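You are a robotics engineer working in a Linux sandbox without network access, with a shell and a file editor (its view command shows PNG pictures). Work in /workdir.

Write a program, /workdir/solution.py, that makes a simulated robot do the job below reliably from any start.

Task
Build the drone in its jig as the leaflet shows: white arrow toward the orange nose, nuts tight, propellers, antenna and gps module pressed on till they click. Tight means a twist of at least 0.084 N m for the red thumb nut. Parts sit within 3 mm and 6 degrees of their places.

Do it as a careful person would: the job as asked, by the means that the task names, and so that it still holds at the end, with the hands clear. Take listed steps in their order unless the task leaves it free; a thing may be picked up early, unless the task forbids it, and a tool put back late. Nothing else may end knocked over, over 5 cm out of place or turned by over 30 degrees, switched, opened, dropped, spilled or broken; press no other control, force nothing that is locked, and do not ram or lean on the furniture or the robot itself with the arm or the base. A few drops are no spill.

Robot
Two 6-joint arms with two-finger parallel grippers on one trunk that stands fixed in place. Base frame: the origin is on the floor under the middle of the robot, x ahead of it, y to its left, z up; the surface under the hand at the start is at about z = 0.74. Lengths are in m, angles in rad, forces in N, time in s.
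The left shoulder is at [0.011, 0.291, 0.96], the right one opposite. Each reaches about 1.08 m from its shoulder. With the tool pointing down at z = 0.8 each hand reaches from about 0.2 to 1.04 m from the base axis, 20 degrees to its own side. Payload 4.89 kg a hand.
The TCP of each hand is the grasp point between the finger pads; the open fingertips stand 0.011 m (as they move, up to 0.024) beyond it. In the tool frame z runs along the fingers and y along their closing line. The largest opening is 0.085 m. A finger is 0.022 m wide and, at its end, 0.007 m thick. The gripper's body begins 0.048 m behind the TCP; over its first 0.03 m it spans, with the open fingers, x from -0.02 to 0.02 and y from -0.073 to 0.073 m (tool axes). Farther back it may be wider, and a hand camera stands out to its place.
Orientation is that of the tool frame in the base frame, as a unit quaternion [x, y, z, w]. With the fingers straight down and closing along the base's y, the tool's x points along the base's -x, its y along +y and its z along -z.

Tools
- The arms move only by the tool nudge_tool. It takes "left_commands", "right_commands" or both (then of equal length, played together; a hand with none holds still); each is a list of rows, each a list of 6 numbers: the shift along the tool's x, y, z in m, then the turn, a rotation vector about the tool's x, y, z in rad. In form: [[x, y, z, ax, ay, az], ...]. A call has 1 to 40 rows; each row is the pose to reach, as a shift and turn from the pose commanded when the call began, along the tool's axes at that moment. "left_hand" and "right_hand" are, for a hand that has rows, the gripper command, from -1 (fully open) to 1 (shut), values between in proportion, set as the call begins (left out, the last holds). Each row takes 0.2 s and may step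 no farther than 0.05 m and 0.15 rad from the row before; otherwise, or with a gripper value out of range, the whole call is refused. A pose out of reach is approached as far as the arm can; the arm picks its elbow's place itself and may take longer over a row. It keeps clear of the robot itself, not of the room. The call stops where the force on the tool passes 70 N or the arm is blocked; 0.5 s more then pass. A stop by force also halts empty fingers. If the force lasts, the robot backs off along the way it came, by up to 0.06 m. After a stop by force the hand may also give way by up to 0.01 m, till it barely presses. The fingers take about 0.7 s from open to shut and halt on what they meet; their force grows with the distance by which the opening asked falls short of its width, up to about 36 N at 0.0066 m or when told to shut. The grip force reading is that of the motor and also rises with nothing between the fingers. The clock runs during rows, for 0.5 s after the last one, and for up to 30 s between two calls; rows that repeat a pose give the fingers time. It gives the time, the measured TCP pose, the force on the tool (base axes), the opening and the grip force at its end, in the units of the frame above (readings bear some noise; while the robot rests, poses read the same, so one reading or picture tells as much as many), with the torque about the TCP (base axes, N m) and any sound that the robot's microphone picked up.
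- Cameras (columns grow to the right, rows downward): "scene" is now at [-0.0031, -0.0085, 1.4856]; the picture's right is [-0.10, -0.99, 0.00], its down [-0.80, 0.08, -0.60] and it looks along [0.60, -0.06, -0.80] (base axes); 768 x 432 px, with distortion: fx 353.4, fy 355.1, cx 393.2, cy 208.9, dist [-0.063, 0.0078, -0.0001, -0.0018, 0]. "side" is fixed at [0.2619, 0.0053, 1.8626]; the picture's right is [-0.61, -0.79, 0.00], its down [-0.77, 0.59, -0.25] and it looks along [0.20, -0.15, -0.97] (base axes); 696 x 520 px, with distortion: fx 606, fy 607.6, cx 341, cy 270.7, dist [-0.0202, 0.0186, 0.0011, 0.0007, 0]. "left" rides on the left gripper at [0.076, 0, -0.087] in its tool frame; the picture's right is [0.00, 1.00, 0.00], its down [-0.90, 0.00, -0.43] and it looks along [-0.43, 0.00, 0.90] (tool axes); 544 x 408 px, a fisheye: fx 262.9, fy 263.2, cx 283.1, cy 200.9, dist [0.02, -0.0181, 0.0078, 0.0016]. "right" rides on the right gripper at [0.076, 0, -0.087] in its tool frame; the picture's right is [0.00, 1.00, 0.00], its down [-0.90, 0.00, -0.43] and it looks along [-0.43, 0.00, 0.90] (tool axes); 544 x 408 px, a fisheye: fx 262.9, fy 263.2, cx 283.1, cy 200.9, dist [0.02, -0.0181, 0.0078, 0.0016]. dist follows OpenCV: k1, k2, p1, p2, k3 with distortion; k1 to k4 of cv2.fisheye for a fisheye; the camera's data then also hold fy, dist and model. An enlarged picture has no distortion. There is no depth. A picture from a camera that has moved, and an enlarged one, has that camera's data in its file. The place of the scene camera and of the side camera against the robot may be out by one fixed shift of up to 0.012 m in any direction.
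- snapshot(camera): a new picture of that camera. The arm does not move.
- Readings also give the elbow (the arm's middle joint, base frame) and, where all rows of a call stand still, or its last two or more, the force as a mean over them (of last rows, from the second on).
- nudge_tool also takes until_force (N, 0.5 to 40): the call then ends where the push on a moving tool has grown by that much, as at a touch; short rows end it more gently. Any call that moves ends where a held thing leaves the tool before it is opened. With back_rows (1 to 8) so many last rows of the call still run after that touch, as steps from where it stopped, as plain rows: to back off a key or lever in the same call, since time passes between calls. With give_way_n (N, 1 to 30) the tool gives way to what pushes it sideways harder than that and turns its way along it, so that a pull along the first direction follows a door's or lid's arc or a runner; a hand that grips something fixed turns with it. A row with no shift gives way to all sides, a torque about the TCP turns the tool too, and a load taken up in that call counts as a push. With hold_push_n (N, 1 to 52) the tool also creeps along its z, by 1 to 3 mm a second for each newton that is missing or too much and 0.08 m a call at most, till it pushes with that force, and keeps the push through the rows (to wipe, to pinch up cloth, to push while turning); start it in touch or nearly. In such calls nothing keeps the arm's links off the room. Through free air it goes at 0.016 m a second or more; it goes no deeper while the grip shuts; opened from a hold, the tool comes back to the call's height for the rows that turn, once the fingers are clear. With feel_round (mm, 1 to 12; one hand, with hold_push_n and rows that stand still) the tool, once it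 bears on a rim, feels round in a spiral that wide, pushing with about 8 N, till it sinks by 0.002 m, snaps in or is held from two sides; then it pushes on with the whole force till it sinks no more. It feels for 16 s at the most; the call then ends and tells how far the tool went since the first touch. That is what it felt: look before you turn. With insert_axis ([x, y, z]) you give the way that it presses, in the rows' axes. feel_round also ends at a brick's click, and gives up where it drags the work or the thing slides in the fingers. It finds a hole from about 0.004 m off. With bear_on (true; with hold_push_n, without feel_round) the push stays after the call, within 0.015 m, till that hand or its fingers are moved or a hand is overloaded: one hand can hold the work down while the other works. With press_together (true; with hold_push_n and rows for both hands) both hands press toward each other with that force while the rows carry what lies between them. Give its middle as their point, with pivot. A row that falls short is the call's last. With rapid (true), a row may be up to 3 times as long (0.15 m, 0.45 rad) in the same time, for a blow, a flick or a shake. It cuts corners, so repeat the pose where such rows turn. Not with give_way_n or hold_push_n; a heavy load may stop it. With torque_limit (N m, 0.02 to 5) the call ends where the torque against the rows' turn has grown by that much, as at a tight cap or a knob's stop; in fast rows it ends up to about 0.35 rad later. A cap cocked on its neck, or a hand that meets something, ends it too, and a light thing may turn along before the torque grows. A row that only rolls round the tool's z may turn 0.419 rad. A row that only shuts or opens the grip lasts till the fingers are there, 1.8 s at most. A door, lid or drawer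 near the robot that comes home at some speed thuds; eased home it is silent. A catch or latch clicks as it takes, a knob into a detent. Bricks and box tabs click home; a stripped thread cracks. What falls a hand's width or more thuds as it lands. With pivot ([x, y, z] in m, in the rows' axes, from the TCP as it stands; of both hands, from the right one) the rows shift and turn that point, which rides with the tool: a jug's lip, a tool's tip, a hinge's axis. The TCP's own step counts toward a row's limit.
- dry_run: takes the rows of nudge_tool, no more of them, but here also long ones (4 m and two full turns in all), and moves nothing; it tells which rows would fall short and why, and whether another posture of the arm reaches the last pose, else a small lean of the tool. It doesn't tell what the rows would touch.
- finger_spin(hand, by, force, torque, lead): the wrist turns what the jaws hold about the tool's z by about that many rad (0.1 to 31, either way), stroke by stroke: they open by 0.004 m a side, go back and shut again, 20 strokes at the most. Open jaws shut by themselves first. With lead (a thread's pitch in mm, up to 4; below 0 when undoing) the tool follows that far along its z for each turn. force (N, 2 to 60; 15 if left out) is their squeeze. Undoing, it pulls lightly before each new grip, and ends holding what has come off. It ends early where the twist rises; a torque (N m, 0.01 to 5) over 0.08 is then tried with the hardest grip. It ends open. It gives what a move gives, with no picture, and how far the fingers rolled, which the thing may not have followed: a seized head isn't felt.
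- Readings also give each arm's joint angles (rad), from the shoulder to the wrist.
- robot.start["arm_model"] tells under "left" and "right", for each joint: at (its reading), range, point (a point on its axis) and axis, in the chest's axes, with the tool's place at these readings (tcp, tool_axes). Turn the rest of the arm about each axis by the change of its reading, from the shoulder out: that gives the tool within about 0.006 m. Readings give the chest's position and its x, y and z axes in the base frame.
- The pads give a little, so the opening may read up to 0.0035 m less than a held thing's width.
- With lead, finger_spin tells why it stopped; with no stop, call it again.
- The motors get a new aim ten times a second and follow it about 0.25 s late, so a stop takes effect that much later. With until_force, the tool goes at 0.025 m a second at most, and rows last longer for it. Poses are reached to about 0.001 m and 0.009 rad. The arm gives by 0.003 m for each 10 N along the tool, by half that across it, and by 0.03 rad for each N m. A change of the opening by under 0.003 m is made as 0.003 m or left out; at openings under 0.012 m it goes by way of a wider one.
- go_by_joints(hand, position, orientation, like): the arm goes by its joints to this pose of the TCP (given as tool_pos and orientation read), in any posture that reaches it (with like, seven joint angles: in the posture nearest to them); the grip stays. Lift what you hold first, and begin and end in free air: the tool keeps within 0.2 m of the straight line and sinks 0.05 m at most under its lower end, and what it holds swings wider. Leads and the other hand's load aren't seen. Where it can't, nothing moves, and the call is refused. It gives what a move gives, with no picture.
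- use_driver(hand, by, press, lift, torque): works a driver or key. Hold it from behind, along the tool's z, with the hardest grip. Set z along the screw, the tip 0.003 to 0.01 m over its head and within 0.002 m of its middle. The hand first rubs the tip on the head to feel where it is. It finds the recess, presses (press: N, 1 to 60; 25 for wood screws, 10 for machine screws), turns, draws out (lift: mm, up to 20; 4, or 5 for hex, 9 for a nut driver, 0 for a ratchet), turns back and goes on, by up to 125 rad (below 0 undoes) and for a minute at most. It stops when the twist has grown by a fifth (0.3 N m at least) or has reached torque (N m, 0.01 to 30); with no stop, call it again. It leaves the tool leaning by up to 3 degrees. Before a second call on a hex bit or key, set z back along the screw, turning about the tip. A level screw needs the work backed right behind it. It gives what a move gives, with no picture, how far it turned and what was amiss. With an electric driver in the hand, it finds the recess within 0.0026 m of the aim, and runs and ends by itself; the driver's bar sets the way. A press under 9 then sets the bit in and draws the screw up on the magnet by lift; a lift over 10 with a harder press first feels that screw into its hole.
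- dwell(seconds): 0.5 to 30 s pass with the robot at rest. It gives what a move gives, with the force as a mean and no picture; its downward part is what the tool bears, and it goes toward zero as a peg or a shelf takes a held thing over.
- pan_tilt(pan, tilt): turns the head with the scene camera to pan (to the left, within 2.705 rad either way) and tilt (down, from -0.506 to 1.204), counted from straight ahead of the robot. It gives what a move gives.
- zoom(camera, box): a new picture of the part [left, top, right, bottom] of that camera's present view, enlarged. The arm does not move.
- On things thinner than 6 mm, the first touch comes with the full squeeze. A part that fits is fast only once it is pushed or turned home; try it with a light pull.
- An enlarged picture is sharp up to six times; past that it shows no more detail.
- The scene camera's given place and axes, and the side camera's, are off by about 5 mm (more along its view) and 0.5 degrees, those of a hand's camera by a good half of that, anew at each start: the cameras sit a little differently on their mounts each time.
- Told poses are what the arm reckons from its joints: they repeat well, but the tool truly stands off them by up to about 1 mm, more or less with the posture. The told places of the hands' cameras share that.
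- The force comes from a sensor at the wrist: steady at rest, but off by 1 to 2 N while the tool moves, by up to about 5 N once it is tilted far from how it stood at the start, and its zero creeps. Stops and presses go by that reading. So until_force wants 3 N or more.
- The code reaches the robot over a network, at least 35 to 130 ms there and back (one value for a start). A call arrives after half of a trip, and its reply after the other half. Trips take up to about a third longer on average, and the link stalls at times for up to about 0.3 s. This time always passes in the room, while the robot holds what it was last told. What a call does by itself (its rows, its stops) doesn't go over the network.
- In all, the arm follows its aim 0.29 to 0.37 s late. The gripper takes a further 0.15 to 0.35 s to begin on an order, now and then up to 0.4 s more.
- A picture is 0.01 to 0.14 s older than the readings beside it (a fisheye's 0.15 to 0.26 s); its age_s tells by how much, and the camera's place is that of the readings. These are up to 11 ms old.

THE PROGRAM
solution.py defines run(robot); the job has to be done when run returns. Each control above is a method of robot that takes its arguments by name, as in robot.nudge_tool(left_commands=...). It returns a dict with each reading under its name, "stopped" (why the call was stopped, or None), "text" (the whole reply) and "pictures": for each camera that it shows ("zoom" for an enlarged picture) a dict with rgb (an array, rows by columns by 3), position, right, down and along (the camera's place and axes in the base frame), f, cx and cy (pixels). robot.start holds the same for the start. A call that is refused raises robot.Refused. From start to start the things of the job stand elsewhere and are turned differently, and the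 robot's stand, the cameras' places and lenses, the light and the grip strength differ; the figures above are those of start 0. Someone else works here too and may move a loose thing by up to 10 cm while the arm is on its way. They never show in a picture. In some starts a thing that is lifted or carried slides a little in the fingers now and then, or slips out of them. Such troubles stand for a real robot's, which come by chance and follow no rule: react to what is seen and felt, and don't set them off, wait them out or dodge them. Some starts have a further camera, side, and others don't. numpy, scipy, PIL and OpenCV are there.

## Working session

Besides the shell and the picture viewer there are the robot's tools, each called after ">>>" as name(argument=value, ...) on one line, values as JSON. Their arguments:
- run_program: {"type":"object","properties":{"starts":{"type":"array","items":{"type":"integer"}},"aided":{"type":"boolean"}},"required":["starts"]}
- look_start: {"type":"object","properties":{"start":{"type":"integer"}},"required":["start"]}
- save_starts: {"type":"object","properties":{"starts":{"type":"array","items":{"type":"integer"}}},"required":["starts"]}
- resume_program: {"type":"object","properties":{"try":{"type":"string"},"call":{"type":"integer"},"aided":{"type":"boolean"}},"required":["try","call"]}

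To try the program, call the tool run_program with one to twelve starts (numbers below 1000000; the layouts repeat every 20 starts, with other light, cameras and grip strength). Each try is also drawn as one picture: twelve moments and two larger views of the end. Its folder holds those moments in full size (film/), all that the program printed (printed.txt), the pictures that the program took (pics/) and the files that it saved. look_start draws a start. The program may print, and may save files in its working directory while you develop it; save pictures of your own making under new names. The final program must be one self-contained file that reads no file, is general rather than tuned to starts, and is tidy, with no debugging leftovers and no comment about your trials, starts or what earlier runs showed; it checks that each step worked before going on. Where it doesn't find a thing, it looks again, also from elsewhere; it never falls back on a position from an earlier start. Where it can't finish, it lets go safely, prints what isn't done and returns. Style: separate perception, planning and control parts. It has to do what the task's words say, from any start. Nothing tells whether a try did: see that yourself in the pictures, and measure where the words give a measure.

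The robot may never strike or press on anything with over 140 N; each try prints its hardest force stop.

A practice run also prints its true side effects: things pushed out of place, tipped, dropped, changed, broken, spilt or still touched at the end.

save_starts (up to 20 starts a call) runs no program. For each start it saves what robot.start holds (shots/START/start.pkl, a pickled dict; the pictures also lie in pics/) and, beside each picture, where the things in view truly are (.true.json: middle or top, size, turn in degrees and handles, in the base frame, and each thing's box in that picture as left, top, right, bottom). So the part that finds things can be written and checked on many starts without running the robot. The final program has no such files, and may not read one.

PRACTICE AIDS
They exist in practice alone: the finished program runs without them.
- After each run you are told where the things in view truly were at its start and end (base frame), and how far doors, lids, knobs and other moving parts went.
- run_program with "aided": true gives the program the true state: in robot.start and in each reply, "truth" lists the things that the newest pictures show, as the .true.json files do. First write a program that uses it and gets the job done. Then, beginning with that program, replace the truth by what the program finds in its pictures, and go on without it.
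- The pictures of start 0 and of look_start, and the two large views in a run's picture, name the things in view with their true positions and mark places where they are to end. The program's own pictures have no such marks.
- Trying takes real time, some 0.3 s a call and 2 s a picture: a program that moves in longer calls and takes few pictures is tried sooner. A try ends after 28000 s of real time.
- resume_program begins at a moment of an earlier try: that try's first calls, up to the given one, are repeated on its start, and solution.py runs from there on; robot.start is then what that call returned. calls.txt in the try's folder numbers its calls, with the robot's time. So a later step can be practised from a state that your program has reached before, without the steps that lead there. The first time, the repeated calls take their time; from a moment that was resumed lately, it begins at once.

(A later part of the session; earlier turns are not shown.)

>>> run_program(starts=[1,4,7,8,2,3,5,10,11,19])

```text
start 1: the program ran to its end; ended at 1006 s after 465 calls; force stops 0; side effects: none; picture: runs/017_start1/film.png
truly, at the start (base frame, m): motor arm middle [0.716, 0.011, 0.766], turned -6.0 degrees; motor arm middle [0.745, 0.138, 0.771], turned 90.0 degrees; motor arm middle [0.799, 0.188, 0.766], turned -89.0 degrees; motor arm middle [0.915, 0.169, 0.766], turned 156.0 degrees; silver clamp plate middle [0.91, -0.25, 0.76], turned -90.0 degrees; blue speed controller middle [0.712, -0.208, 0.754], turned 145.0 degrees; green flight controller middle [0.733, -0.305, 0.754], turned -90.0 degrees; orange camera pod middle [0.818, -0.248, 0.762], turned -90.0 degrees; teal tail mount middle [0.815, -0.35, 0.762], turned -90.0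 degrees; top plate middle [0.91, -0.352, 0.762], turned -90.0 degrees; red thumb nut middle [0.794, -0.131, 0.755], turned 156.0 degrees; red thumb nut middle [0.692, -0.362, 0.755], turned 140.0 degrees; red thumb nut middle [0.675, -0.33, 0.755], turned 79.0 degrees; red thumb nut middle [0.645, -0.28, 0.755], turned -64.0 degrees; white gps module middle [0.733, -0.368, 0.757], turned -90.0 degrees; push-in antenna middle [0.67, -0.442, 0.784], turned -90.0 degrees
truly, at the end (base frame, m): motor arm middle [0.841, -0.023, 0.771], turned 46.0 degrees; motor arm middle [0.842, -0.116, 0.771], turned -45.0 degrees; motor arm middle [0.75, -0.022, 0.771], turned 133.0 degrees; motor arm middle [0.748, -0.116, 0.771], turned -135.0 degrees; silver clamp plate middle [0.795, -0.07, 0.769], turned -90.0 degrees; blue speed controller middle [0.799, -0.069, 0.775], turned -91.0 degrees; green flight controller middle [0.795, -0.069, 0.784], turned -91.0 degrees; orange camera pod middle [0.748, -0.069, 0.782], turned -91.0 degrees; teal tail mount middle [0.839, -0.07, 0.782], turned -91.0 degrees; top plate middle [0.794, -0.069, 0.798], turned -91.0 degrees; red thumb nut middle [0.827, -0.038, 0.802], turned 155.0 degrees; red thumb nut middle [0.763, -0.101, 0.802], turned 122.0 degrees; red thumb nut middle [0.764, -0.037, 0.802], turned 61.0 degrees; red thumb nut middle [0.827, -0.102, 0.802], turned -108.0 degrees; white gps module middle [0.794, -0.069, 0.804], turned -91.0 degrees; push-in antenna middle [0.846, -0.07, 0.813], turned -60.0 degrees
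The drone is built.

start 4: the program ran to its end; ended at 1196 s after 593 calls; force stops 0; side effects: none; picture: runs/017_start4/film.png
truly, at the start (base frame, m): motor arm middle [0.682, 0.112, 0.771], turned -108.0 degrees; motor arm middle [0.751, 0.118, 0.771], turned -79.0 degrees; motor arm middle [0.82, 0.188, 0.771], turned 90.0 degrees; motor arm middle [0.951, 0.246, 0.76], turned 30.0 degrees; silver clamp plate middle [0.91, -0.2, 0.76], turned -90.0 degrees; blue speed controller middle [0.737, -0.182, 0.754], turned -90.0 degrees; green flight controller middle [0.733, -0.255, 0.754], turned -90.0 degrees; orange camera pod middle [0.818, -0.198, 0.762], turned -90.0 degrees; teal tail mount middle [0.814, -0.3, 0.762], turned -90.0 degrees; top plate middle [0.91, -0.302, 0.762], turned -90.0 degrees; red thumb nut middle [0.675, 0.001, 0.755], turned -142.0 degrees; red thumb nut middle [0.668, -0.308, 0.755], turned -106.0 degrees; red thumb nut middle [0.702, -0.077, 0.755], turned 95.0 degrees; red thumb nut middle [0.692, -0.275, 0.755], turned 20.0 degrees; white gps module middle [0.767, -0.332, 0.757], turned 29.0 degrees; push-in antenna middle [0.67, -0.392, 0.784], turned -90.0 degrees
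truly, at the end (base frame, m): motor arm middle [0.842, -0.067, 0.771], turned -44.0 degrees; motor arm middle [0.843, 0.025, 0.771], turned 44.0 degrees; motor arm middle [0.75, 0.027, 0.771], turned 133.0 degrees; motor arm middle [0.749, -0.067, 0.771], turned -135.0 degrees; silver clamp plate middle [0.795, -0.02, 0.769], turned -90.0 degrees; blue speed controller middle [0.8, -0.02, 0.775], turned -90.0 degrees; green flight controller middle [0.796, -0.02, 0.784], turned -90.0 degrees; orange camera pod middle [0.748, -0.02, 0.782], turned -90.0 degrees; teal tail mount middle [0.839, -0.021, 0.782], turned -90.0 degrees; top plate middle [0.795, -0.02, 0.798], turned -90.0 degrees; red thumb nut middle [0.827, -0.053, 0.802], turned 180.0 degrees; red thumb nut middle [0.764, 0.012, 0.802], turned -132.0 degrees; red thumb nut middle [0.763, -0.052, 0.802], turned 41.0 degrees; red thumb nut middle [0.828, 0.011, 0.802], turned 16.0 degrees; white gps module middle [0.795, -0.02, 0.804], turned -1.0 degrees; push-in antenna middle [0.846, -0.021, 0.813], turned -60.0 degrees
The drone is built.

start 7: the program ran to its end; ended at 1078 s after 509 calls; force stops 0; side effects: none; picture: runs/017_start7/film.png
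truly, at the start (base frame, m): motor arm middle [0.621, 0.296, 0.762], turned -63.0 degrees; motor arm middle [0.633, 0.098, 0.762], turned 40.0 degrees; motor arm middle [0.766, 0.243, 0.766], turned 8.0 degrees; motor arm middle [0.922, 0.484, 0.756], turned 177.0 degrees; silver clamp plate middle [0.91, -0.15, 0.76], turned -90.0 degrees; blue speed controller middle [0.737, -0.132, 0.754], turned -90.0 degrees; green flight controller middle [0.728, -0.197, 0.754], turned 127.0 degrees; orange camera pod middle [0.818, -0.148, 0.762], turned -90.0 degrees; teal tail mount middle [0.814, -0.25, 0.762], turned -90.0 degrees; top plate middle [0.91, -0.252, 0.762], turned -90.0 degrees; red thumb nut middle [0.789, -0.042, 0.755], turned -164.0 degrees; red thumb nut middle [0.672, -0.088, 0.755], turned -111.0 degrees; red thumb nut middle [0.653, 0.013, 0.755], turned 56.0 degrees; red thumb nut middle [0.639, -0.297, 0.755], turned 121.0 degrees; white gps module middle [0.733, -0.268, 0.757], turned -90.0 degrees; push-in antenna middle [0.67, -0.342, 0.784], turned -90.0 degrees
truly, at the end (base frame, m): motor arm middle [0.842, -0.016, 0.771], turned -44.0 degrees; motor arm middle [0.75, 0.078, 0.771], turned 133.0 degrees; motor arm middle [0.842, 0.076, 0.771], turned 44.0 degrees; motor arm middle [0.749, -0.017, 0.771], turned -135.0 degrees; silver clamp plate middle [0.795, 0.03, 0.769], turned -90.0 degrees; blue speed controller middle [0.8, 0.03, 0.775], turned -91.0 degrees; green flight controller middle [0.795, 0.03, 0.784], turned -91.0 degrees; orange camera pod middle [0.748, 0.031, 0.782], turned -90.0 degrees; teal tail mount middle [0.839, 0.03, 0.782], turned -91.0 degrees; top plate middle [0.795, 0.03, 0.798], turned -91.0 degrees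; red thumb nut middle [0.764, 0.063, 0.802], turned 157.0 degrees; red thumb nut middle [0.763, -0.001, 0.802], turned 37.0 degrees; red thumb nut middle [0.828, 0.062, 0.802], turned 16.0 degrees; red thumb nut middle [0.827, -0.002, 0.802], turned -12.0 degrees; white gps module middle [0.795, 0.03, 0.804], turned -91.0 degrees; push-in antenna middle [0.847, 0.03, 0.813], turned -61.0 degrees
The drone is built.

start 8: the program ran to its end; ended at 1026 s after 502 calls; force stops 0; side effects: none; picture: runs/017_start8/film.png
truly, at the start (base frame, m): motor arm middle [0.701, 0.242, 0.771], turned 111.0 degrees; motor arm middle [0.67, 0.087, 0.766], turned 62.0 degrees; motor arm middle [0.824, 0.149, 0.766], turned 116.0 degrees; motor arm middle [0.953, 0.17, 0.766], turned 93.0 degrees; silver clamp plate middle [0.91, -0.15, 0.76], turned -90.0 degrees; blue speed controller middle [0.751, -0.117, 0.754], turned -120.0 degrees; green flight controller middle [0.742, -0.185, 0.754], turned 171.0 degrees; orange camera pod middle [0.818, -0.148, 0.762], turned -90.0 degrees; teal tail mount middle [0.814, -0.25, 0.762], turned -90.0 degrees; top plate middle [0.91, -0.252, 0.762], turned -90.0 degrees; red thumb nut middle [0.665, -0.034, 0.755], turned 124.0 degrees; red thumb nut middle [0.689, -0.204, 0.755], turned -118.0 degrees; red thumb nut middle [0.733, -0.061, 0.755], turned 164.0 degrees; red thumb nut middle [0.658, -0.22, 0.755], turned -12.0 degrees; white gps module middle [0.754, -0.25, 0.757], turned 8.0 degrees; push-in antenna middle [0.67, -0.342, 0.784], turned -90.0 degrees
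truly, at the end (base frame, m): motor arm middle [0.751, 0.078, 0.771], turned 131.0 degrees; motor arm middle [0.841, -0.016, 0.771], turned -43.0 degrees; motor arm middle [0.842, 0.076, 0.771], turned 43.0 degrees; motor arm middle [0.748, -0.016, 0.771], turned -136.0 degrees; silver clamp plate middle [0.795, 0.03, 0.769], turned -1.0 degrees; blue speed controller middle [0.799, 0.03, 0.775], turned -91.0 degrees; green flight controller middle [0.795, 0.03, 0.784], turned -91.0 degrees; orange camera pod middle [0.748, 0.031, 0.782], turned -91.0 degrees; teal tail mount middle [0.838, 0.03, 0.782], turned -91.0 degrees; top plate middle [0.794, 0.03, 0.798], turned -91.0 degrees; red thumb nut middle [0.827, 0.061, 0.802], turned 85.0 degrees; red thumb nut middle [0.762, -0.002, 0.802], turned -173.0 degrees; red thumb nut middle [0.763, 0.062, 0.802], turned 149.0 degrees; red thumb nut middle [0.826, -0.003, 0.802], turned 171.0 degrees; white gps module middle [0.794, 0.03, 0.804], turned -2.0 degrees; push-in antenna middle [0.846, 0.03, 0.812], turned -61.0 degrees
The drone is built.

start 2: the program ran to its end; ended at 1078 s after 532 calls; force stops 0; side effects: none; picture: runs/017_start2/film.png
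truly, at the start (base frame, m): motor arm middle [0.549, 0.213, 0.764], turned 18.0 degrees; motor arm middle [0.573, 0.341, 0.766], turned -133.0 degrees; motor arm middle [0.72, 0.288, 0.771], turned 90.0 degrees; motor arm middle [0.804, 0.286, 0.771], turned 57.0 degrees; silver clamp plate middle [0.81, -0.1, 0.76], turned -90.0 degrees; blue speed controller middle [0.637, -0.082, 0.754], turned -90.0 degrees; green flight controller middle [0.596, -0.153, 0.754], turned -55.0 degrees; orange camera pod middle [0.718, -0.098, 0.762], turned -90.0 degrees; teal tail mount middle [0.715, -0.2, 0.762], turned 16.0 degrees; top plate middle [0.81, -0.202, 0.762], turned -90.0 degrees; red thumb nut middle [0.609, -0.02, 0.755], turned -101.0 degrees; red thumb nut middle [0.558, -0.254, 0.755], turned -34.0 degrees; red thumb nut middle [0.57, 0.015, 0.755], turned -130.0 degrees; red thumb nut middle [0.603, 0.01, 0.755], turned -108.0 degrees; white gps module middle [0.614, -0.24, 0.757], turned -44.0 degrees; push-in antenna middle [0.57, -0.292, 0.784], turned -90.0 degrees
truly, at the end (base frame, m): motor arm middle [0.742, 0.126, 0.771], turned 44.0 degrees; motor arm middle [0.649, 0.127, 0.771], turned 134.0 degrees; motor arm middle [0.648, 0.034, 0.771], turned -135.0 degrees; motor arm middle [0.741, 0.034, 0.771], turned -45.0 degrees; silver clamp plate middle [0.695, 0.08, 0.769], turned -1.0 degrees; blue speed controller middle [0.699, 0.08, 0.775], turned -91.0 degrees; green flight controller middle [0.695, 0.081, 0.784], turned -91.0 degrees; orange camera pod middle [0.648, 0.081, 0.782], turned -91.0 degrees; teal tail mount middle [0.738, 0.079, 0.782], turned -91.0 degrees; top plate middle [0.694, 0.081, 0.798], turned -91.0 degrees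; red thumb nut middle [0.664, 0.112, 0.802], turned -170.0 degrees; red thumb nut middle [0.663, 0.048, 0.802], turned -28.0 degrees; red thumb nut middle [0.728, 0.112, 0.802], turned -175.0 degrees; red thumb nut middle [0.727, 0.048, 0.802], turned -139.0 degrees; white gps module middle [0.694, 0.081, 0.804], turned -91.0 degrees; push-in antenna middle [0.746, 0.079, 0.813], turned -76.0 degrees
The drone is built.

start 3: the program ran to its end; ended at 1103 s after 547 calls; force stops 0; side effects: none; picture: runs/017_start3/film.png
truly, at the start (base frame, m): motor arm middle [0.57, 0.138, 0.771], turned 90.0 degrees; motor arm middle [0.591, -0.071, 0.766], turned 82.0 degrees; motor arm middle [0.686, 0.19, 0.766], turned -45.0 degrees; motor arm middle [0.767, 0.026, 0.766], turned -147.0 degrees; silver clamp plate middle [0.81, -0.25, 0.76], turned -90.0 degrees; blue speed controller middle [0.626, -0.225, 0.754], turned -169.0 degrees; green flight controller middle [0.617, -0.321, 0.754], turned -68.0 degrees; orange camera pod middle [0.73, -0.213, 0.762], turned -91.0 degrees; teal tail mount middle [0.715, -0.35, 0.762], turned -90.0 degrees; top plate middle [0.81, -0.352, 0.762], turned -90.0 degrees; red thumb nut middle [0.685, 0.009, 0.755], turned -84.0 degrees; red thumb nut middle [0.542, -0.14, 0.755], turned -120.0 degrees; red thumb nut middle [0.595, -0.158, 0.755], turned 112.0 degrees; red thumb nut middle [0.56, -0.369, 0.755], turned -90.0 degrees; white gps module middle [0.6, -0.389, 0.757], turned -156.0 degrees; push-in antenna middle [0.57, -0.442, 0.784], turned -90.0 degrees
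truly, at the end (base frame, m): motor arm middle [0.649, -0.115, 0.771], turned -135.0 degrees; motor arm middle [0.65, -0.022, 0.771], turned 134.0 degrees; motor arm middle [0.742, -0.115, 0.771], turned -45.0 degrees; motor arm middle [0.742, -0.023, 0.771], turned 45.0 degrees; silver clamp plate middle [0.696, -0.069, 0.769], turned -90.0 degrees; blue speed controller middle [0.7, -0.069, 0.775], turned -90.0 degrees; green flight controller middle [0.696, -0.069, 0.784], turned -90.0 degrees; orange camera pod middle [0.649, -0.069, 0.782], turned -90.0 degrees; teal tail mount middle [0.739, -0.069, 0.782], turned -90.0 degrees; top plate middle [0.695, -0.069, 0.798], turned -90.0 degrees; red thumb nut middle [0.728, -0.037, 0.802], turned -134.0 degrees; red thumb nut middle [0.664, -0.037, 0.802], turned -164.0 degrees; red thumb nut middle [0.728, -0.101, 0.802], turned 82.0 degrees; red thumb nut middle [0.664, -0.101, 0.802], turned -95.0 degrees; white gps module middle [0.695, -0.069, 0.804], turned 180.0 degrees; push-in antenna middle [0.746, -0.069, 0.813], turned 124.0 degrees
The drone is built.

start 5: the program ran to its end; ended at 1022 s after 490 calls; force stops 0; side effects: none; picture: runs/017_start5/film.png
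truly, at the start (base frame, m): motor arm middle [0.48, 0.263, 0.762], turned 57.0 degrees; motor arm middle [0.645, 0.238, 0.771], turned 55.0 degrees; motor arm middle [0.524, 0.073, 0.766], turned 22.0 degrees; motor arm middle [0.734, 0.125, 0.766], turned -100.0 degrees; silver clamp plate middle [0.76, -0.1, 0.76], turned -90.0 degrees; blue speed controller middle [0.59, -0.051, 0.754], turned -93.0 degrees; green flight controller middle [0.583, -0.155, 0.754], turned -90.0 degrees; orange camera pod middle [0.668, -0.098, 0.762], turned -90.0 degrees; teal tail mount middle [0.664, -0.2, 0.762], turned -90.0 degrees; top plate middle [0.76, -0.202, 0.762], turned -90.0 degrees; red thumb nut middle [0.653, 0.143, 0.755], turned -46.0 degrees; red thumb nut middle [0.559, 0.193, 0.755], turned -76.0 degrees; red thumb nut middle [0.522, -0.199, 0.755], turned -146.0 degrees; red thumb nut middle [0.506, -0.043, 0.755], turned -80.0 degrees; white gps module middle [0.838, -0.249, 0.747], turned 75.0 degrees; push-in antenna middle [0.52, -0.292, 0.784], turned -90.0 degrees
truly, at the end (base frame, m): motor arm middle [0.6, 0.127, 0.771], turned 132.0 degrees; motor arm middle [0.599, 0.033, 0.771], turned -133.0 degrees; motor arm middle [0.692, 0.034, 0.771], turned -43.0 degrees; motor arm middle [0.692, 0.126, 0.771], turned 44.0 degrees; silver clamp plate middle [0.645, 0.08, 0.769], turned -90.0 degrees; blue speed controller middle [0.649, 0.08, 0.775], turned -91.0 degrees; green flight controller middle [0.645, 0.08, 0.784], turned -91.0 degrees; orange camera pod middle [0.598, 0.08, 0.782], turned -91.0 degrees; teal tail mount middle [0.688, 0.08, 0.782], turned -90.0 degrees; top plate middle [0.645, 0.08, 0.798], turned -90.0 degrees; red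 thumb nut middle [0.677, 0.047, 0.802], turned -152.0 degrees; red thumb nut middle [0.613, 0.112, 0.802], turned -135.0 degrees; red thumb nut middle [0.613, 0.048, 0.802], turned -178.0 degrees; red thumb nut middle [0.677, 0.111, 0.802], turned -119.0 degrees; white gps module middle [0.645, 0.08, 0.804], turned 90.0 degrees; push-in antenna middle [0.696, 0.08, 0.813], turned -61.0 degrees
The drone is built.

start 10: the program ran to its end; ended at 1188 s after 574 calls; force stops 0; side effects: none; picture: runs/017_start10/film.png
truly, at the start (base frame, m): motor arm middle [0.56, 0.01, 0.766], turned -35.0 degrees; motor arm middle [0.663, 0.122, 0.771], turned -101.0 degrees; motor arm middle [0.72, 0.138, 0.771], turned 90.0 degrees; motor arm middle [0.805, 0.105, 0.771], turned 35.0 degrees; silver clamp plate middle [0.81, -0.25, 0.76], turned -90.0 degrees; blue speed controller middle [0.605, -0.207, 0.754], turned 103.0 degrees; green flight controller middle [0.597, -0.297, 0.754], turned 65.0 degrees; orange camera pod middle [0.718, -0.248, 0.762], turned -90.0 degrees; teal tail mount middle [0.71, -0.354, 0.762], turned 86.0 degrees; top plate middle [0.81, -0.352, 0.762], turned -90.0 degrees; red thumb nut middle [0.576, -0.097, 0.755], turned -44.0 degrees; red thumb nut middle [0.548, -0.236, 0.755], turned -171.0 degrees; red thumb nut middle [0.544, -0.278, 0.755], turned -36.0 degrees; red thumb nut middle [0.564, -0.129, 0.755], turned 81.0 degrees; white gps module middle [0.599, -0.529, 0.747], turned 170.0 degrees; push-in antenna middle [0.57, -0.442, 0.784], turned -90.0 degrees
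truly, at the end (base frame, m): motor arm middle [0.742, -0.025, 0.771], turned 46.0 degrees; motor arm middle [0.65, -0.118, 0.771], turned -134.0 degrees; motor arm middle [0.65, -0.025, 0.771], turned 135.0 degrees; motor arm middle [0.743, -0.117, 0.771], turned -43.0 degrees; silver clamp plate middle [0.696, -0.071, 0.769], turned -90.0 degrees; blue speed controller middle [0.7, -0.071, 0.775], turned -90.0 degrees; green flight controller middle [0.696, -0.071, 0.784], turned -90.0 degrees; orange camera pod middle [0.649, -0.071, 0.782], turned -90.0 degrees; teal tail mount middle [0.739, -0.071, 0.782], turned -90.0 degrees; top plate middle [0.696, -0.071, 0.798], turned -90.0 degrees; red thumb nut middle [0.728, -0.039, 0.802], turned -95.0 degrees; red thumb nut middle [0.664, -0.039, 0.802], turned 177.0 degrees; red thumb nut middle [0.664, -0.103, 0.802], turned -50.0 degrees; red thumb nut middle [0.728, -0.103, 0.802], turned 23.0 degrees; white gps module middle [0.696, -0.071, 0.804], turned -90.0 degrees; push-in antenna middle [0.747, -0.071, 0.813], turned -60.0 degrees
The drone is built.

start 11: the program ran to its end; ended at 998 s after 490 calls; force stops 0; side effects: none; picture: runs/017_start11/film.png
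truly, at the start (base frame, m): motor arm middle [0.62, 0.188, 0.771], turned 90.0 degrees; motor arm middle [0.697, 0.164, 0.771], turned -128.0 degrees; motor arm middle [0.6, 0.036, 0.766], turned 67.0 degrees; motor arm middle [0.887, -0.078, 0.766], turned 115.0 degrees; silver clamp plate middle [0.86, -0.2, 0.76], turned -90.0 degrees; blue speed controller middle [0.655, -0.315, 0.754], turned -97.0 degrees; green flight controller middle [0.674, -0.227, 0.754], turned -59.0 degrees; orange camera pod middle [0.768, -0.198, 0.762], turned -90.0 degrees; teal tail mount middle [0.776, -0.293, 0.762], turned 83.0 degrees; top plate middle [0.86, -0.302, 0.762], turned -90.0 degrees; red thumb nut middle [0.642, -0.102, 0.755], turned -35.0 degrees; red thumb nut middle [0.6, -0.1, 0.755], turned 71.0 degrees; red thumb nut middle [0.588, -0.296, 0.755], turned 118.0 degrees; red thumb nut middle [0.675, -0.077, 0.755], turned 151.0 degrees; white gps module middle [0.67, -0.463, 0.755], turned -23.0 degrees; push-in antenna middle [0.62, -0.392, 0.784], turned -90.0 degrees
truly, at the end (base frame, m): motor arm middle [0.792, -0.066, 0.771], turned -42.0 degrees; motor arm middle [0.699, -0.068, 0.771], turned -133.0 degrees; motor arm middle [0.791, 0.025, 0.771], turned 45.0 degrees; motor arm middle [0.698, 0.026, 0.771], turned 134.0 degrees; silver clamp plate middle [0.745, -0.02, 0.769], turned -90.0 degrees; blue speed controller middle [0.748, -0.021, 0.775], turned -90.0 degrees; green flight controller middle [0.744, -0.021, 0.784], turned -90.0 degrees; orange camera pod middle [0.697, -0.021, 0.782], turned -90.0 degrees; teal tail mount middle [0.787, -0.021, 0.782], turned -90.0 degrees; top plate middle [0.744, -0.02, 0.798], turned -90.0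 degrees; red thumb nut middle [0.776, 0.011, 0.802], turned -87.0 degrees; red thumb nut middle [0.712, 0.011, 0.802], turned 62.0 degrees; red thumb nut middle [0.712, -0.053, 0.802], turned 91.0 degrees; red thumb nut middle [0.776, -0.053, 0.802], turned 69.0 degrees; white gps module middle [0.67, -0.465, 0.754], turned -18.0 degrees; push-in antenna middle [0.62, -0.392, 0.784], turned -90.0 degrees
Giving up: too many mishaps in a row. Not mounted: 1 gps module, 1 ant

start 19: the program ran to its end; ended at 1331 s after 709 calls; force stops 0; side effects: none; picture: runs/017_start19/film.png
truly, at the start (base frame, m): motor arm middle [0.545, 0.079, 0.766], turned -1.0 degrees; motor arm middle [0.529, 0.174, 0.771], turned -49.0 degrees; motor arm middle [0.671, 0.135, 0.766], turned 173.0 degrees; motor arm middle [0.79, 0.04, 0.766], turned 99.0 degrees; silver clamp plate middle [0.76, -0.2, 0.76], turned -90.0 degrees; blue speed controller middle [0.571, -0.148, 0.754], turned 0.0 degrees; green flight controller middle [0.844, -0.334, 0.744], turned -107.0 degrees; orange camera pod middle [0.662, -0.138, 0.762], turned 113.0 degrees; teal tail mount middle [0.664, -0.3, 0.762], turned -90.0 degrees; top plate middle [0.76, -0.302, 0.762], turned -90.0 degrees; red thumb nut middle [0.54, -0.271, 0.755], turned -80.0 degrees; red thumb nut middle [0.494, -0.218, 0.755], turned 117.0 degrees; red thumb nut middle [0.505, -0.134, 0.755], turned 170.0 degrees; red thumb nut middle [0.516, -0.178, 0.755], turned 131.0 degrees; white gps module middle [0.596, -0.261, 0.757], turned 118.0 degrees; push-in antenna middle [0.52, -0.392, 0.784], turned -90.0 degrees
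truly, at the end (base frame, m): motor arm middle [0.688, 0.029, 0.771], turned 48.0 degrees; motor arm middle [0.596, 0.025, 0.771], turned 137.0 degrees; motor arm middle [0.599, -0.067, 0.771], turned -133.0 degrees; motor arm middle [0.692, -0.064, 0.771], turned -41.0 degrees; silver clamp plate middle [0.643, -0.019, 0.769], turned -89.0 degrees; blue speed controller middle [0.647, -0.02, 0.775], turned -89.0 degrees; green flight controller middle [0.643, -0.02, 0.784], turned -89.0 degrees; orange camera pod middle [0.597, -0.02, 0.782], turned -89.0 degrees; teal tail mount middle [0.686, -0.018, 0.782], turned -89.0 degrees; top plate middle [0.643, -0.02, 0.798], turned -89.0 degrees; red thumb nut middle [0.675, 0.013, 0.802], turned -134.0 degrees; red thumb nut middle [0.612, -0.052, 0.802], turned 96.0 degrees; red thumb nut middle [0.676, -0.051, 0.802], turned 130.0 degrees; red thumb nut middle [0.611, 0.012, 0.802], turned 145.0 degrees; white gps module middle [0.643, -0.02, 0.804], turned 91.0 degrees; push-in antenna middle [0.694, -0.018, 0.813], turned -59.0 degrees
Giving up: too many mishaps in a row. Not mounted: 1 yellow propeller.
```

```bash
cd /workdir; python3 dev/sm.py 017 | cut -c1-700
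```

```text
017_start1 aaa[80:gap28.9]a^-.15 CEFPTOnnnnGAp^.15 pyy The drone is built. cpu 28 real 4750
017_start2 aaan_n_a <116:left hand was stopped: row 8 (left hand): held thing left tool> aCEF <194:right hand was stopped: row 9 (right hand): held thing left tool> _ <197:flight controller has slipped out> FPTOnnnnGAppyy The drone is built. cpu 42 real 4875
017_start3 aaan_aC <122:fingers missed clamp plate> C <139:fingers missed clamp plate> CEFP[216:gap21.8]~TOnn[308:gap5.8]nn[375:gap6.4]GA <427:right hand was stopped: row 8 (right hand): held thing left tool> A^-1.0 ppy^.15 [515:gap7.9]~y The drone is built. cpu 45 real 4809
017_start4 a <30:motor arm has moved> aaa[93:gap29.5]n_a^.15 CEFPTOn <262:finger_spin was refused: controller broke call off>  <263:right hand was stopped: row 3 (right hand): held thing left tool> nnn[354:gap5.5]~n^-1.0 _n <400:thumb nut isn't where it was seen> n^-1.0  <419:left hand was stopped: row 14 (left hand): held thing left tool> nGAp^.15 [516:gap9.2]~py[560:gap7.0]y The drone is built. cpu 49 real 6191
017_start5 aaaaCEFPTOnnn[298:gap6.4]nG[368:gap2.3]Ap[416:gap4.2]~pyy The drone is built. cpu 32 real 4935
017_start7 aaaa^-.3 CE <129:speed controller isn't where it was seen> EFPT^.15 [206:gap19.9]~O[231:gap9.0]~n[255:gap6.1]~nnn[358:gap5.9]GA^.15 pp[457:gap5.6]y^.15 y The drone is built. cpu 49 real 5720
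017_start8 aaan_a^.55 _aCEFP[193:gap2.9]T^.15 Onnnn[357:gap7.0]GA^.15 ppy^.15 y The drone is built. cpu 30 real 4764
017_start10 aaaaC <107:fingers missed clamp plate> C <120:clamp plate has moved> C <137:fingers missed clamp plate> C <154:fingers missed clamp plate> C <171:fingers missed clamp plate> C <188:fingers missed clamp plate> CEFPTOnn[352:gap4.8]~n[391:gap5.6]~n[428:gap8.2]~GAp[506:gap7.6]pyy The drone is built. cpu 59 real 5111
017_start11 aaa^-.3 n_n_aCEFPTOnnnnG <364:gps module isn't where it was seen> G <380:gps module has moved> G <394:gps module isn't where it was seen> G <407:gps module isn't where it was seen> G <420:gps module isn't where it was seen> G <433:gps module isn't where it was seen> G <446:gps module isn't where it was seen> G <459:gps module isn't where it was seen> G <476:gps module isn't where it was seen> G <488:gps module isn't where it was seen>  <488:too many mishaps in a row>  Giving up: too many mishaps in a row. No cpu 50 real 4278
017_start19 aaa <68:fingers met something on their way to motor arm> a <85:fingers met something on their way to motor arm> aa <122:fingers met something on their way to motor arm> E_a^-.15 C^.15 EFPTO <271:top plate can't be lined up> _Onn[354:gap4.7]~n <382:thumb nut has moved> n[407:gap5.0]~n[446:gap6.5]GAp[524:gap7.7]py <566:left hand was stopped: row 18 (left hand): held thing left tool> y[589:gap9.3]~y <610:fingers missed yellow propeller> y <622:yellow propeller isn't where it was seen>  <630:no yellow propeller is seen> y <645:fingers met something on their way to yellow propeller> y <663:fingers met something on their way to yellow propeller>  <672:no yellow propeller is seen>  <680
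```

View /workdir/runs/017_start1/film.png

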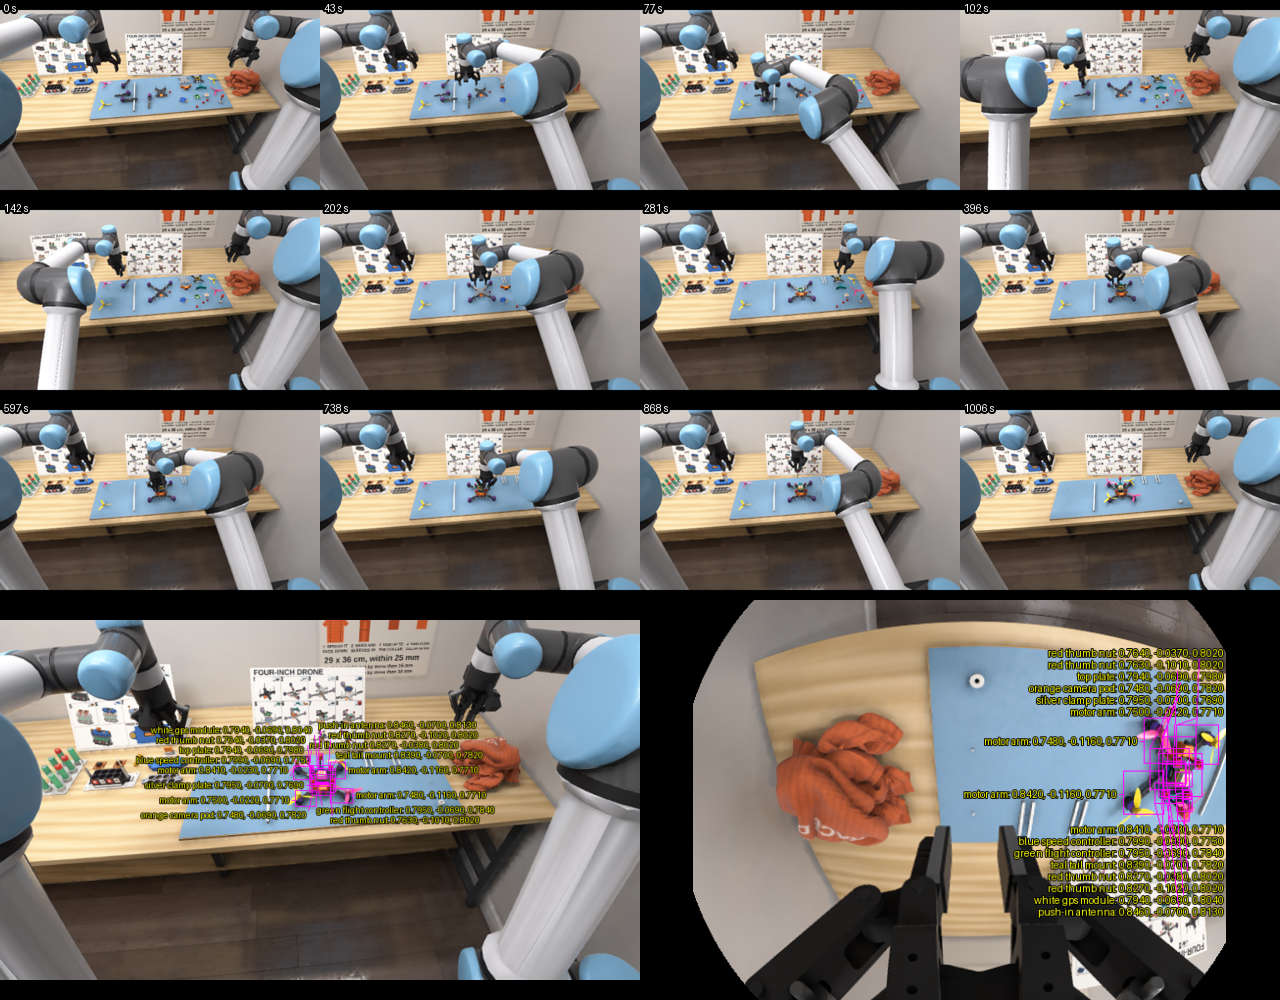

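```bash
cd /workdir
lg() { grep -v "best_fit" runs/$1/log.txt | awk -F'[][]' -v a=$2 -v b=$3 '$2>=a && $2<=b' | cut -c1-${4:-230}; }; cat > dev/lg.sh <<'E'
#!/bin/bash
# lg.sh run_start from to [width]
d=/workdir/runs/${1/_/_start}
grep -v "best_fit" $d/log.txt | awk -F'[][]' -v a=$2 -v b=$3 '$2>=a && $2<=b' | sed -e "s/'until_force': //; s/'right_hand': /h/; s/'left_hand': /h/; s/follow<//; s/advance<//" | cut -c1-${4:-200}
E
chmod +x dev/lg.sh; grep -n "=== thumb" runs/017_start1/log.txt | head -2; dev/lg.sh 017_4 238 266 330
```

```text
308:[217] === thumb nut right at (794.3,-129.3,750.0 y0.0 l0.0) cost 2.1 cpu 19 real 1364
357:[250] === thumb nut right at (644.5,-278.7,750.0 y0.0 l0.0) cost 2.1 cpu 21 real 2206
[238]    fit locate_held<line_up top plate v[238] (792.8,-21.1,809.1 y-0.4 l0.6) s0.85/212 d(0.10 0.22 0.27 | -0.2 0.1 -0.1)
[238]    fit line_up<bring base plate v[238] (792.6,-21.1,749.8 y179.8 l0.3) s0.65/443 d(0.09 0.00 -0.21 | 0.3 -0.1 -0.0)
[239] t345 r lower r8 {4} -> (794.0,-20.8,818.0 y-179.8 l1.5) F[-0.2, 0.2, -0.5] w45.9 
[240] t346 r lower r1 {8} -> (794.0,-20.5,815.8 y-179.8 l1.5) F[-0.2, 0.4, -0.5] w45.9 
[241] t348 r lower r6 {4} -> (794.1,-20.5,811.9 y-179.8 l1.7) F[-0.7, -0.1, 0.4] w45.9 STOP row 6 (right hand): touch
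[241]    lower top plate True gap -0.2
[242] t349 r set_fingers<let_go r1 {h-0.268} -> (794.1,-20.6,811.9 y-179.8 l1.7) F[-0.6, 0.0, -0.3] w54.3 
[243] t350 r let_go r3  -> (793.8,-21.2,837.7 y-179.8 l1.7) F[0.0, -0.5, -0.9] w54.3 
[244]    fit mount<fill_one top plate v[244] (792.7,-20.8,794.3 y-0.3 l0.2) s0.85/235 d(0.08 0.11 0.02 | 0.2 0.1 -0.0)
[244] === thumb nut right at (666.0,-84.0,750.0 y0.0 l0.0) cost 2.3 cpu 30 real 1388
[245] t353 r hover r6  -> (700.0,-75.1,865.1 y-164.8 l0.2) F[-0.5, 0.7, -1.3] w54.3 
[247] t355 r travel r5 {h0.454} -> (665.4,-84.8,801.0 y-164.8 l0.1) F[-0.3, -0.3, -1.2] w23.5 
[249] t356 r take r3  -> (666.4,-86.1,788.3 y-165.4 l0.2) F[-0.5, 0.2, -1.1] w23.5 
[250] t357 r take r3 {6} -> (666.0,-85.9,775.6 y-165.4 l0.2) F[0.0, 0.5, -0.8] w23.5 
[251] t358 r set_fingers<take r1 {h1.0} -> (666.0,-85.9,775.6 y-165.4 l0.2) F[-0.1, 0.3, -0.5] w12.4 
[251]    plan right mount at [0.0, 0.0, 2.5] side -165 lean 0.0 lift 0.0 cost 1.9 item (666.0,-85.7,749.2 y-0.0 l0.1)
[252] t360 r bring r3  -> (666.1,-85.9,797.6 y-165.4 l0.2) F[-1.1, -0.1, -1.7] w12.4 
[253] t363 r travel r14  -> (824.3,10.8,836.6 y-164.9 l0.4) F[-0.5, -0.4, -0.8] w12.4 
[254]    fit locate_held<line_up thumb nut v[254] (826.3,10.4,810.1 y0.1 l0.3) s0.65/55 d(1.89 -0.45 -0.06 | -0.0 0.1 0.0)
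[254]    fit line_up<bring base plate v[254] (792.8,-21.1,750.1 y179.7 l0.2) s0.63/653 d(-0.15 -0.05 0.13 | 0.1 -0.1 -0.1)
[255] t365 r line_up r3  -> (820.9,10.9,837.3 y-165.6 l1.6) F[0.3, 0.1, -1.3] w12.4 
[256]    fit locate_held<line_up thumb nut v[256] (824.4,11.0,809.3 y-0.4 l0.3) s0.80/55 d(-0.06 -0.04 0.08 | -0.0 0.0 -0.0)
[256]    fit line_up<bring base plate v[256] (792.7,-21.2,750.2 y179.7 l0.2) s0.64/660 d(-0.06 0.04 0.19 | 0.1 -0.1 -0.1)
[257] t367 r lower r8 {4} -> (820.7,10.8,829.2 y-165.6 l1.6) F[-0.6, 0.0, -1.0] w12.4 
[258] t368 r lower r6 {4} -> (820.7,10.8,829.1 y-165.6 l1.6) F[-0.5, -0.5, 0.1] w12.4 STOP row 3 (right hand): touch
[258]    lower thumb nut True gap 4.1
[259] t370 r roll<screw_down r7 {'hold_push_n': 3} -> (821.1,11.0,829.1 y37.3 l1.6) F[-0.6, 1.5, 2.6] w12.4 
[260] t375 r roll<screw_down r18 {h0.506} -> (820.8,10.6,826.7 y4.0 l1.2) F[-0.3, 0.2, -1.0] w21.6 
[261] t380 r roll<screw_down r18 {h0.741} -> (820.7,10.8,827.1 y37.3 l1.8) F[-0.3, 0.7, -1.6] w10.5 
[262] t383 r roll<screw_down r11 {h0.506} -> (820.7,10.6,826.2 y-159.3 l1.4) F[-0.8, 0.4, -1.1] w20.5 
[262] MISHAP finger_spin was refused: the controller broke the call off; the robot may have moved
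[263] t430 r let_go r3  -> (824.2,11.1,849.3 y156.1 l1.4) F[-0.5, 0.3, -1.4] w0.0 STOP row 3 (right hand): the held thing left the tool
[263] MISHAP the right hand was stopped: stopped in row 3 (right hand): the held thing left the tool; the commanded pose is now the measured one
[263] PRINT Trying again: the right hand was stopped: stopped in row 3 (right hand): the held thing left the tool; the commanded pose is now the measured one.
[264] t432 r free_hands r3  -> (823.6,11.5,883.9 y156.1 l1.4) F[-0.7, 0.5, -1.2] w0.0 
[265] t434 r hover r11  -> (713.6,-402.2,1047.4 y180.0 l6.8) F[-0.8, 0.1, -1.9] w0.0 
[266] t437 l hover r8 {h-1.0} -> (854.9,12.8,919.4 y-179.9 l2.9) F[0.3, 0.6, 0.0] w85.3 
```

```bash
cd /workdir && dev/lg.sh 017_1 225 250 330 | cut -c1-330; grep -A14 "^\[24[5-7]\]" runs/017_start1/texts.txt | grep -v "^left\|^chest\|^head\|joint\|elbow" | head -30
```

```text
[225] t340 r set_fingers<take r1 {h1.0} -> (792.6,-128.8,779.2 y135.0 l0.1) F[-0.5, 0.8, -0.1] w12.4 
[225]    plan right mount at [0.0, 0.0, 2.5] side 135 lean 0.0 lift 0.0 cost 1.9 item (793.2,-129.0,750.0 y0.0 l0.2)
[226] t341 r bring r3  -> (793.0,-128.7,801.4 y135.0 l0.1) F[-0.3, 0.3, -1.1] w12.4 
[227] t345 r travel r13  -> (825.4,-36.9,838.8 y-165.3 l0.4) F[0.2, -0.4, -0.3] w12.4 
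[228]    fit locate_held<line_up thumb nut v[228] (826.3,-35.5,809.4 y59.7 l0.3) s0.58/57 d(1.12 0.19 -0.20 | 0.1 0.1 0.0)
[228]    fit line_up<bring base plate v[228] (794.2,-68.2,749.7 y179.7 l0.1) s0.66/494 d(-0.14 -0.34 -0.33 | 0.1 -0.0 -0.1)
[229] t346 r line_up r3  -> (822.7,-37.6,838.9 y-165.2 l3.6) F[-0.2, -0.1, -1.0] w12.4 
[230]    fit locate_held<line_up thumb nut v[230] (825.9,-36.6,808.5 y59.7 l0.4) s0.88/56 d(-0.02 -0.29 -0.08 | 0.0 0.0 0.0)
[230]    fit line_up<bring base plate v[230] (794.3,-68.2,749.6 y179.7 l0.1) s0.68/464 d(-0.25 -0.29 -0.38 | 0.1 -0.0 -0.1)
[231] t349 r lower r8 {4} -> (822.8,-37.5,831.2 y-165.2 l3.6) F[-0.3, 0.1, -2.9] w12.4 STOP row 8 (right hand): touch
[232] t351 r lower r6 {4} -> (823.1,-38.0,829.6 y-165.2 l3.6) F[0.1, 0.1, 0.9] w12.4 STOP row 6 (right hand): touch
[232]    lower thumb nut True gap 2.7
[233] t353 r roll<screw_down r7 {'hold_push_n': 3} -> (824.7,-36.6,830.2 y34.8 l3.8) F[5.8, 3.4, 4.3] w12.4 
[234] t358 r roll<screw_down r18 {h0.506} -> (823.1,-37.6,827.7 y1.4 l3.4) F[0.1, -0.5, -0.3] w21.6 
[235] t363 r roll<screw_down r18 {h0.741} -> (823.4,-37.7,827.5 y34.6 l3.6) F[3.0, 1.4, 0.2] w12.4 
[236] t368 r roll<screw_down r18 {h0.506} -> (823.2,-38.1,827.0 y1.4 l3.2) F[-0.2, 0.0, -0.4] w21.3 
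[237] t372 r roll<screw_down r18 {h0.741} -> (823.6,-37.6,827.1 y34.4 l3.7) F[3.4, 0.4, 0.4] w12.4 
[238] t377 r roll<screw_down r18 {h0.506} -> (823.2,-37.7,826.6 y1.6 l3.2) F[-0.1, 0.4, 0.2] w21.3 
[239] t382 r roll<screw_down r18 {h0.741} -> (823.7,-37.6,826.4 y34.4 l3.4) F[3.3, 1.2, -0.1] w12.4 
[240] t387 r roll<screw_down r18 {h0.506} -> (823.3,-38.0,826.1 y1.5 l3.3) F[0.2, 0.5, 0.1] w21.3 
[241] t392 r roll<screw_down r18 {h0.741} -> (823.8,-37.5,825.7 y34.2 l3.6) F[2.7, 0.7, 1.2] w12.4 
[242] t396 r roll<screw_down r18 {h0.506} -> (822.8,-37.9,825.8 y1.5 l3.2) F[0.6, -0.1, 0.0] w21.3 
[243] t401 r roll<screw_down r18 {h0.741} -> (824.2,-37.5,825.1 y34.5 l3.6) F[2.4, 1.7, 1.0] w12.4 
[244] t406 r roll<screw_down r18 {h0.506} -> (822.9,-37.7,824.5 y1.6 l3.2) F[-0.4, 0.6, -0.1] w21.3 
[245] t410 r roll<screw_down r18 {h0.741} -> (823.5,-37.5,824.3 y34.5 l3.8) F[3.0, 0.5, 0.0] w12.4 
[246] t414 r roll<screw_down r11 {h0.506} -> (823.4,-37.5,824.3 y-162.0 l3.4) F[0.6, 0.4, -0.2] w21.3 
[247] t441 r spin<tighten r0 {'by': 12, 'force': 20, 'torque': 0.14, 'lead': 0.7} -> (824.7,-37.7,824.4 y-131.5 l3.3) F[-0.3, 0.2, -0.1] w20.5 STOP the twist at the wrist rose to the torque asked for
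[247]    TEXT fingers rolled: 3.543
[248] t453 r spin<tighten r0 {'by': 12, 'force': 20, 'torque': 0.14, 'lead': 0.7} -> (824.9,-37.9,824.5 y-136.7 l3.0) F[-0.3, 0.9, -0.4] w19.7 STOP the twist at the wrist rose to the torque asked for
[248]    TEXT fingers rolled: 0.017
[249] t454 r let_go r3  -> (823.7,-37.8,847.6 y-136.7 l3.0) F[0.3, 0.3, -0.9] w19.7 
[250]    fit mount<fill_one thumb nut v[250] (825.7,-36.7,795.8 y59.7 l0.1) s0.90/70 d(-0.51 0.37 -0.75 | -0.1 0.0 -0.0)
[250] === thumb nut right at (644.5,-278.7,750.0 y0.0 l0.0) cost 2.1 cpu 21 real 2206
[245] clock: 410.5
right_tool_pos: [0.8238, -0.0382, 0.8255]
right_orientation: [0.955, 0.296, 0.031, 0.011]
right_ft_force: [3.0, 0.5, 0.0]
right_wrist_torque: [-0.05, -0.02, 0.0]
right_grip_width: 0.0124
right_grasp_force: 7.6
--
[246] clock: 413.6
right_tool_pos: [0.8237, -0.0382, 0.8255]
right_orientation: [-0.156, 0.987, -0.007, 0.029]
right_ft_force: [0.6, 0.4, -0.2]
right_wrist_torque: [-0.05, 0.09, -0.02]
right_grip_width: 0.0213
right_grasp_force: 0.0
--
[247] clock: 440.9
right_tool_pos: [0.825, -0.0384, 0.8256]
right_orientation: [-0.41, 0.912, -0.012, 0.026]
right_ft_force: [-0.3, 0.2, -0.1]
right_mean force: [-0.32, 0.35, 0.0]
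right_wrist_torque: [-0.03, -0.03, -0.03]
```

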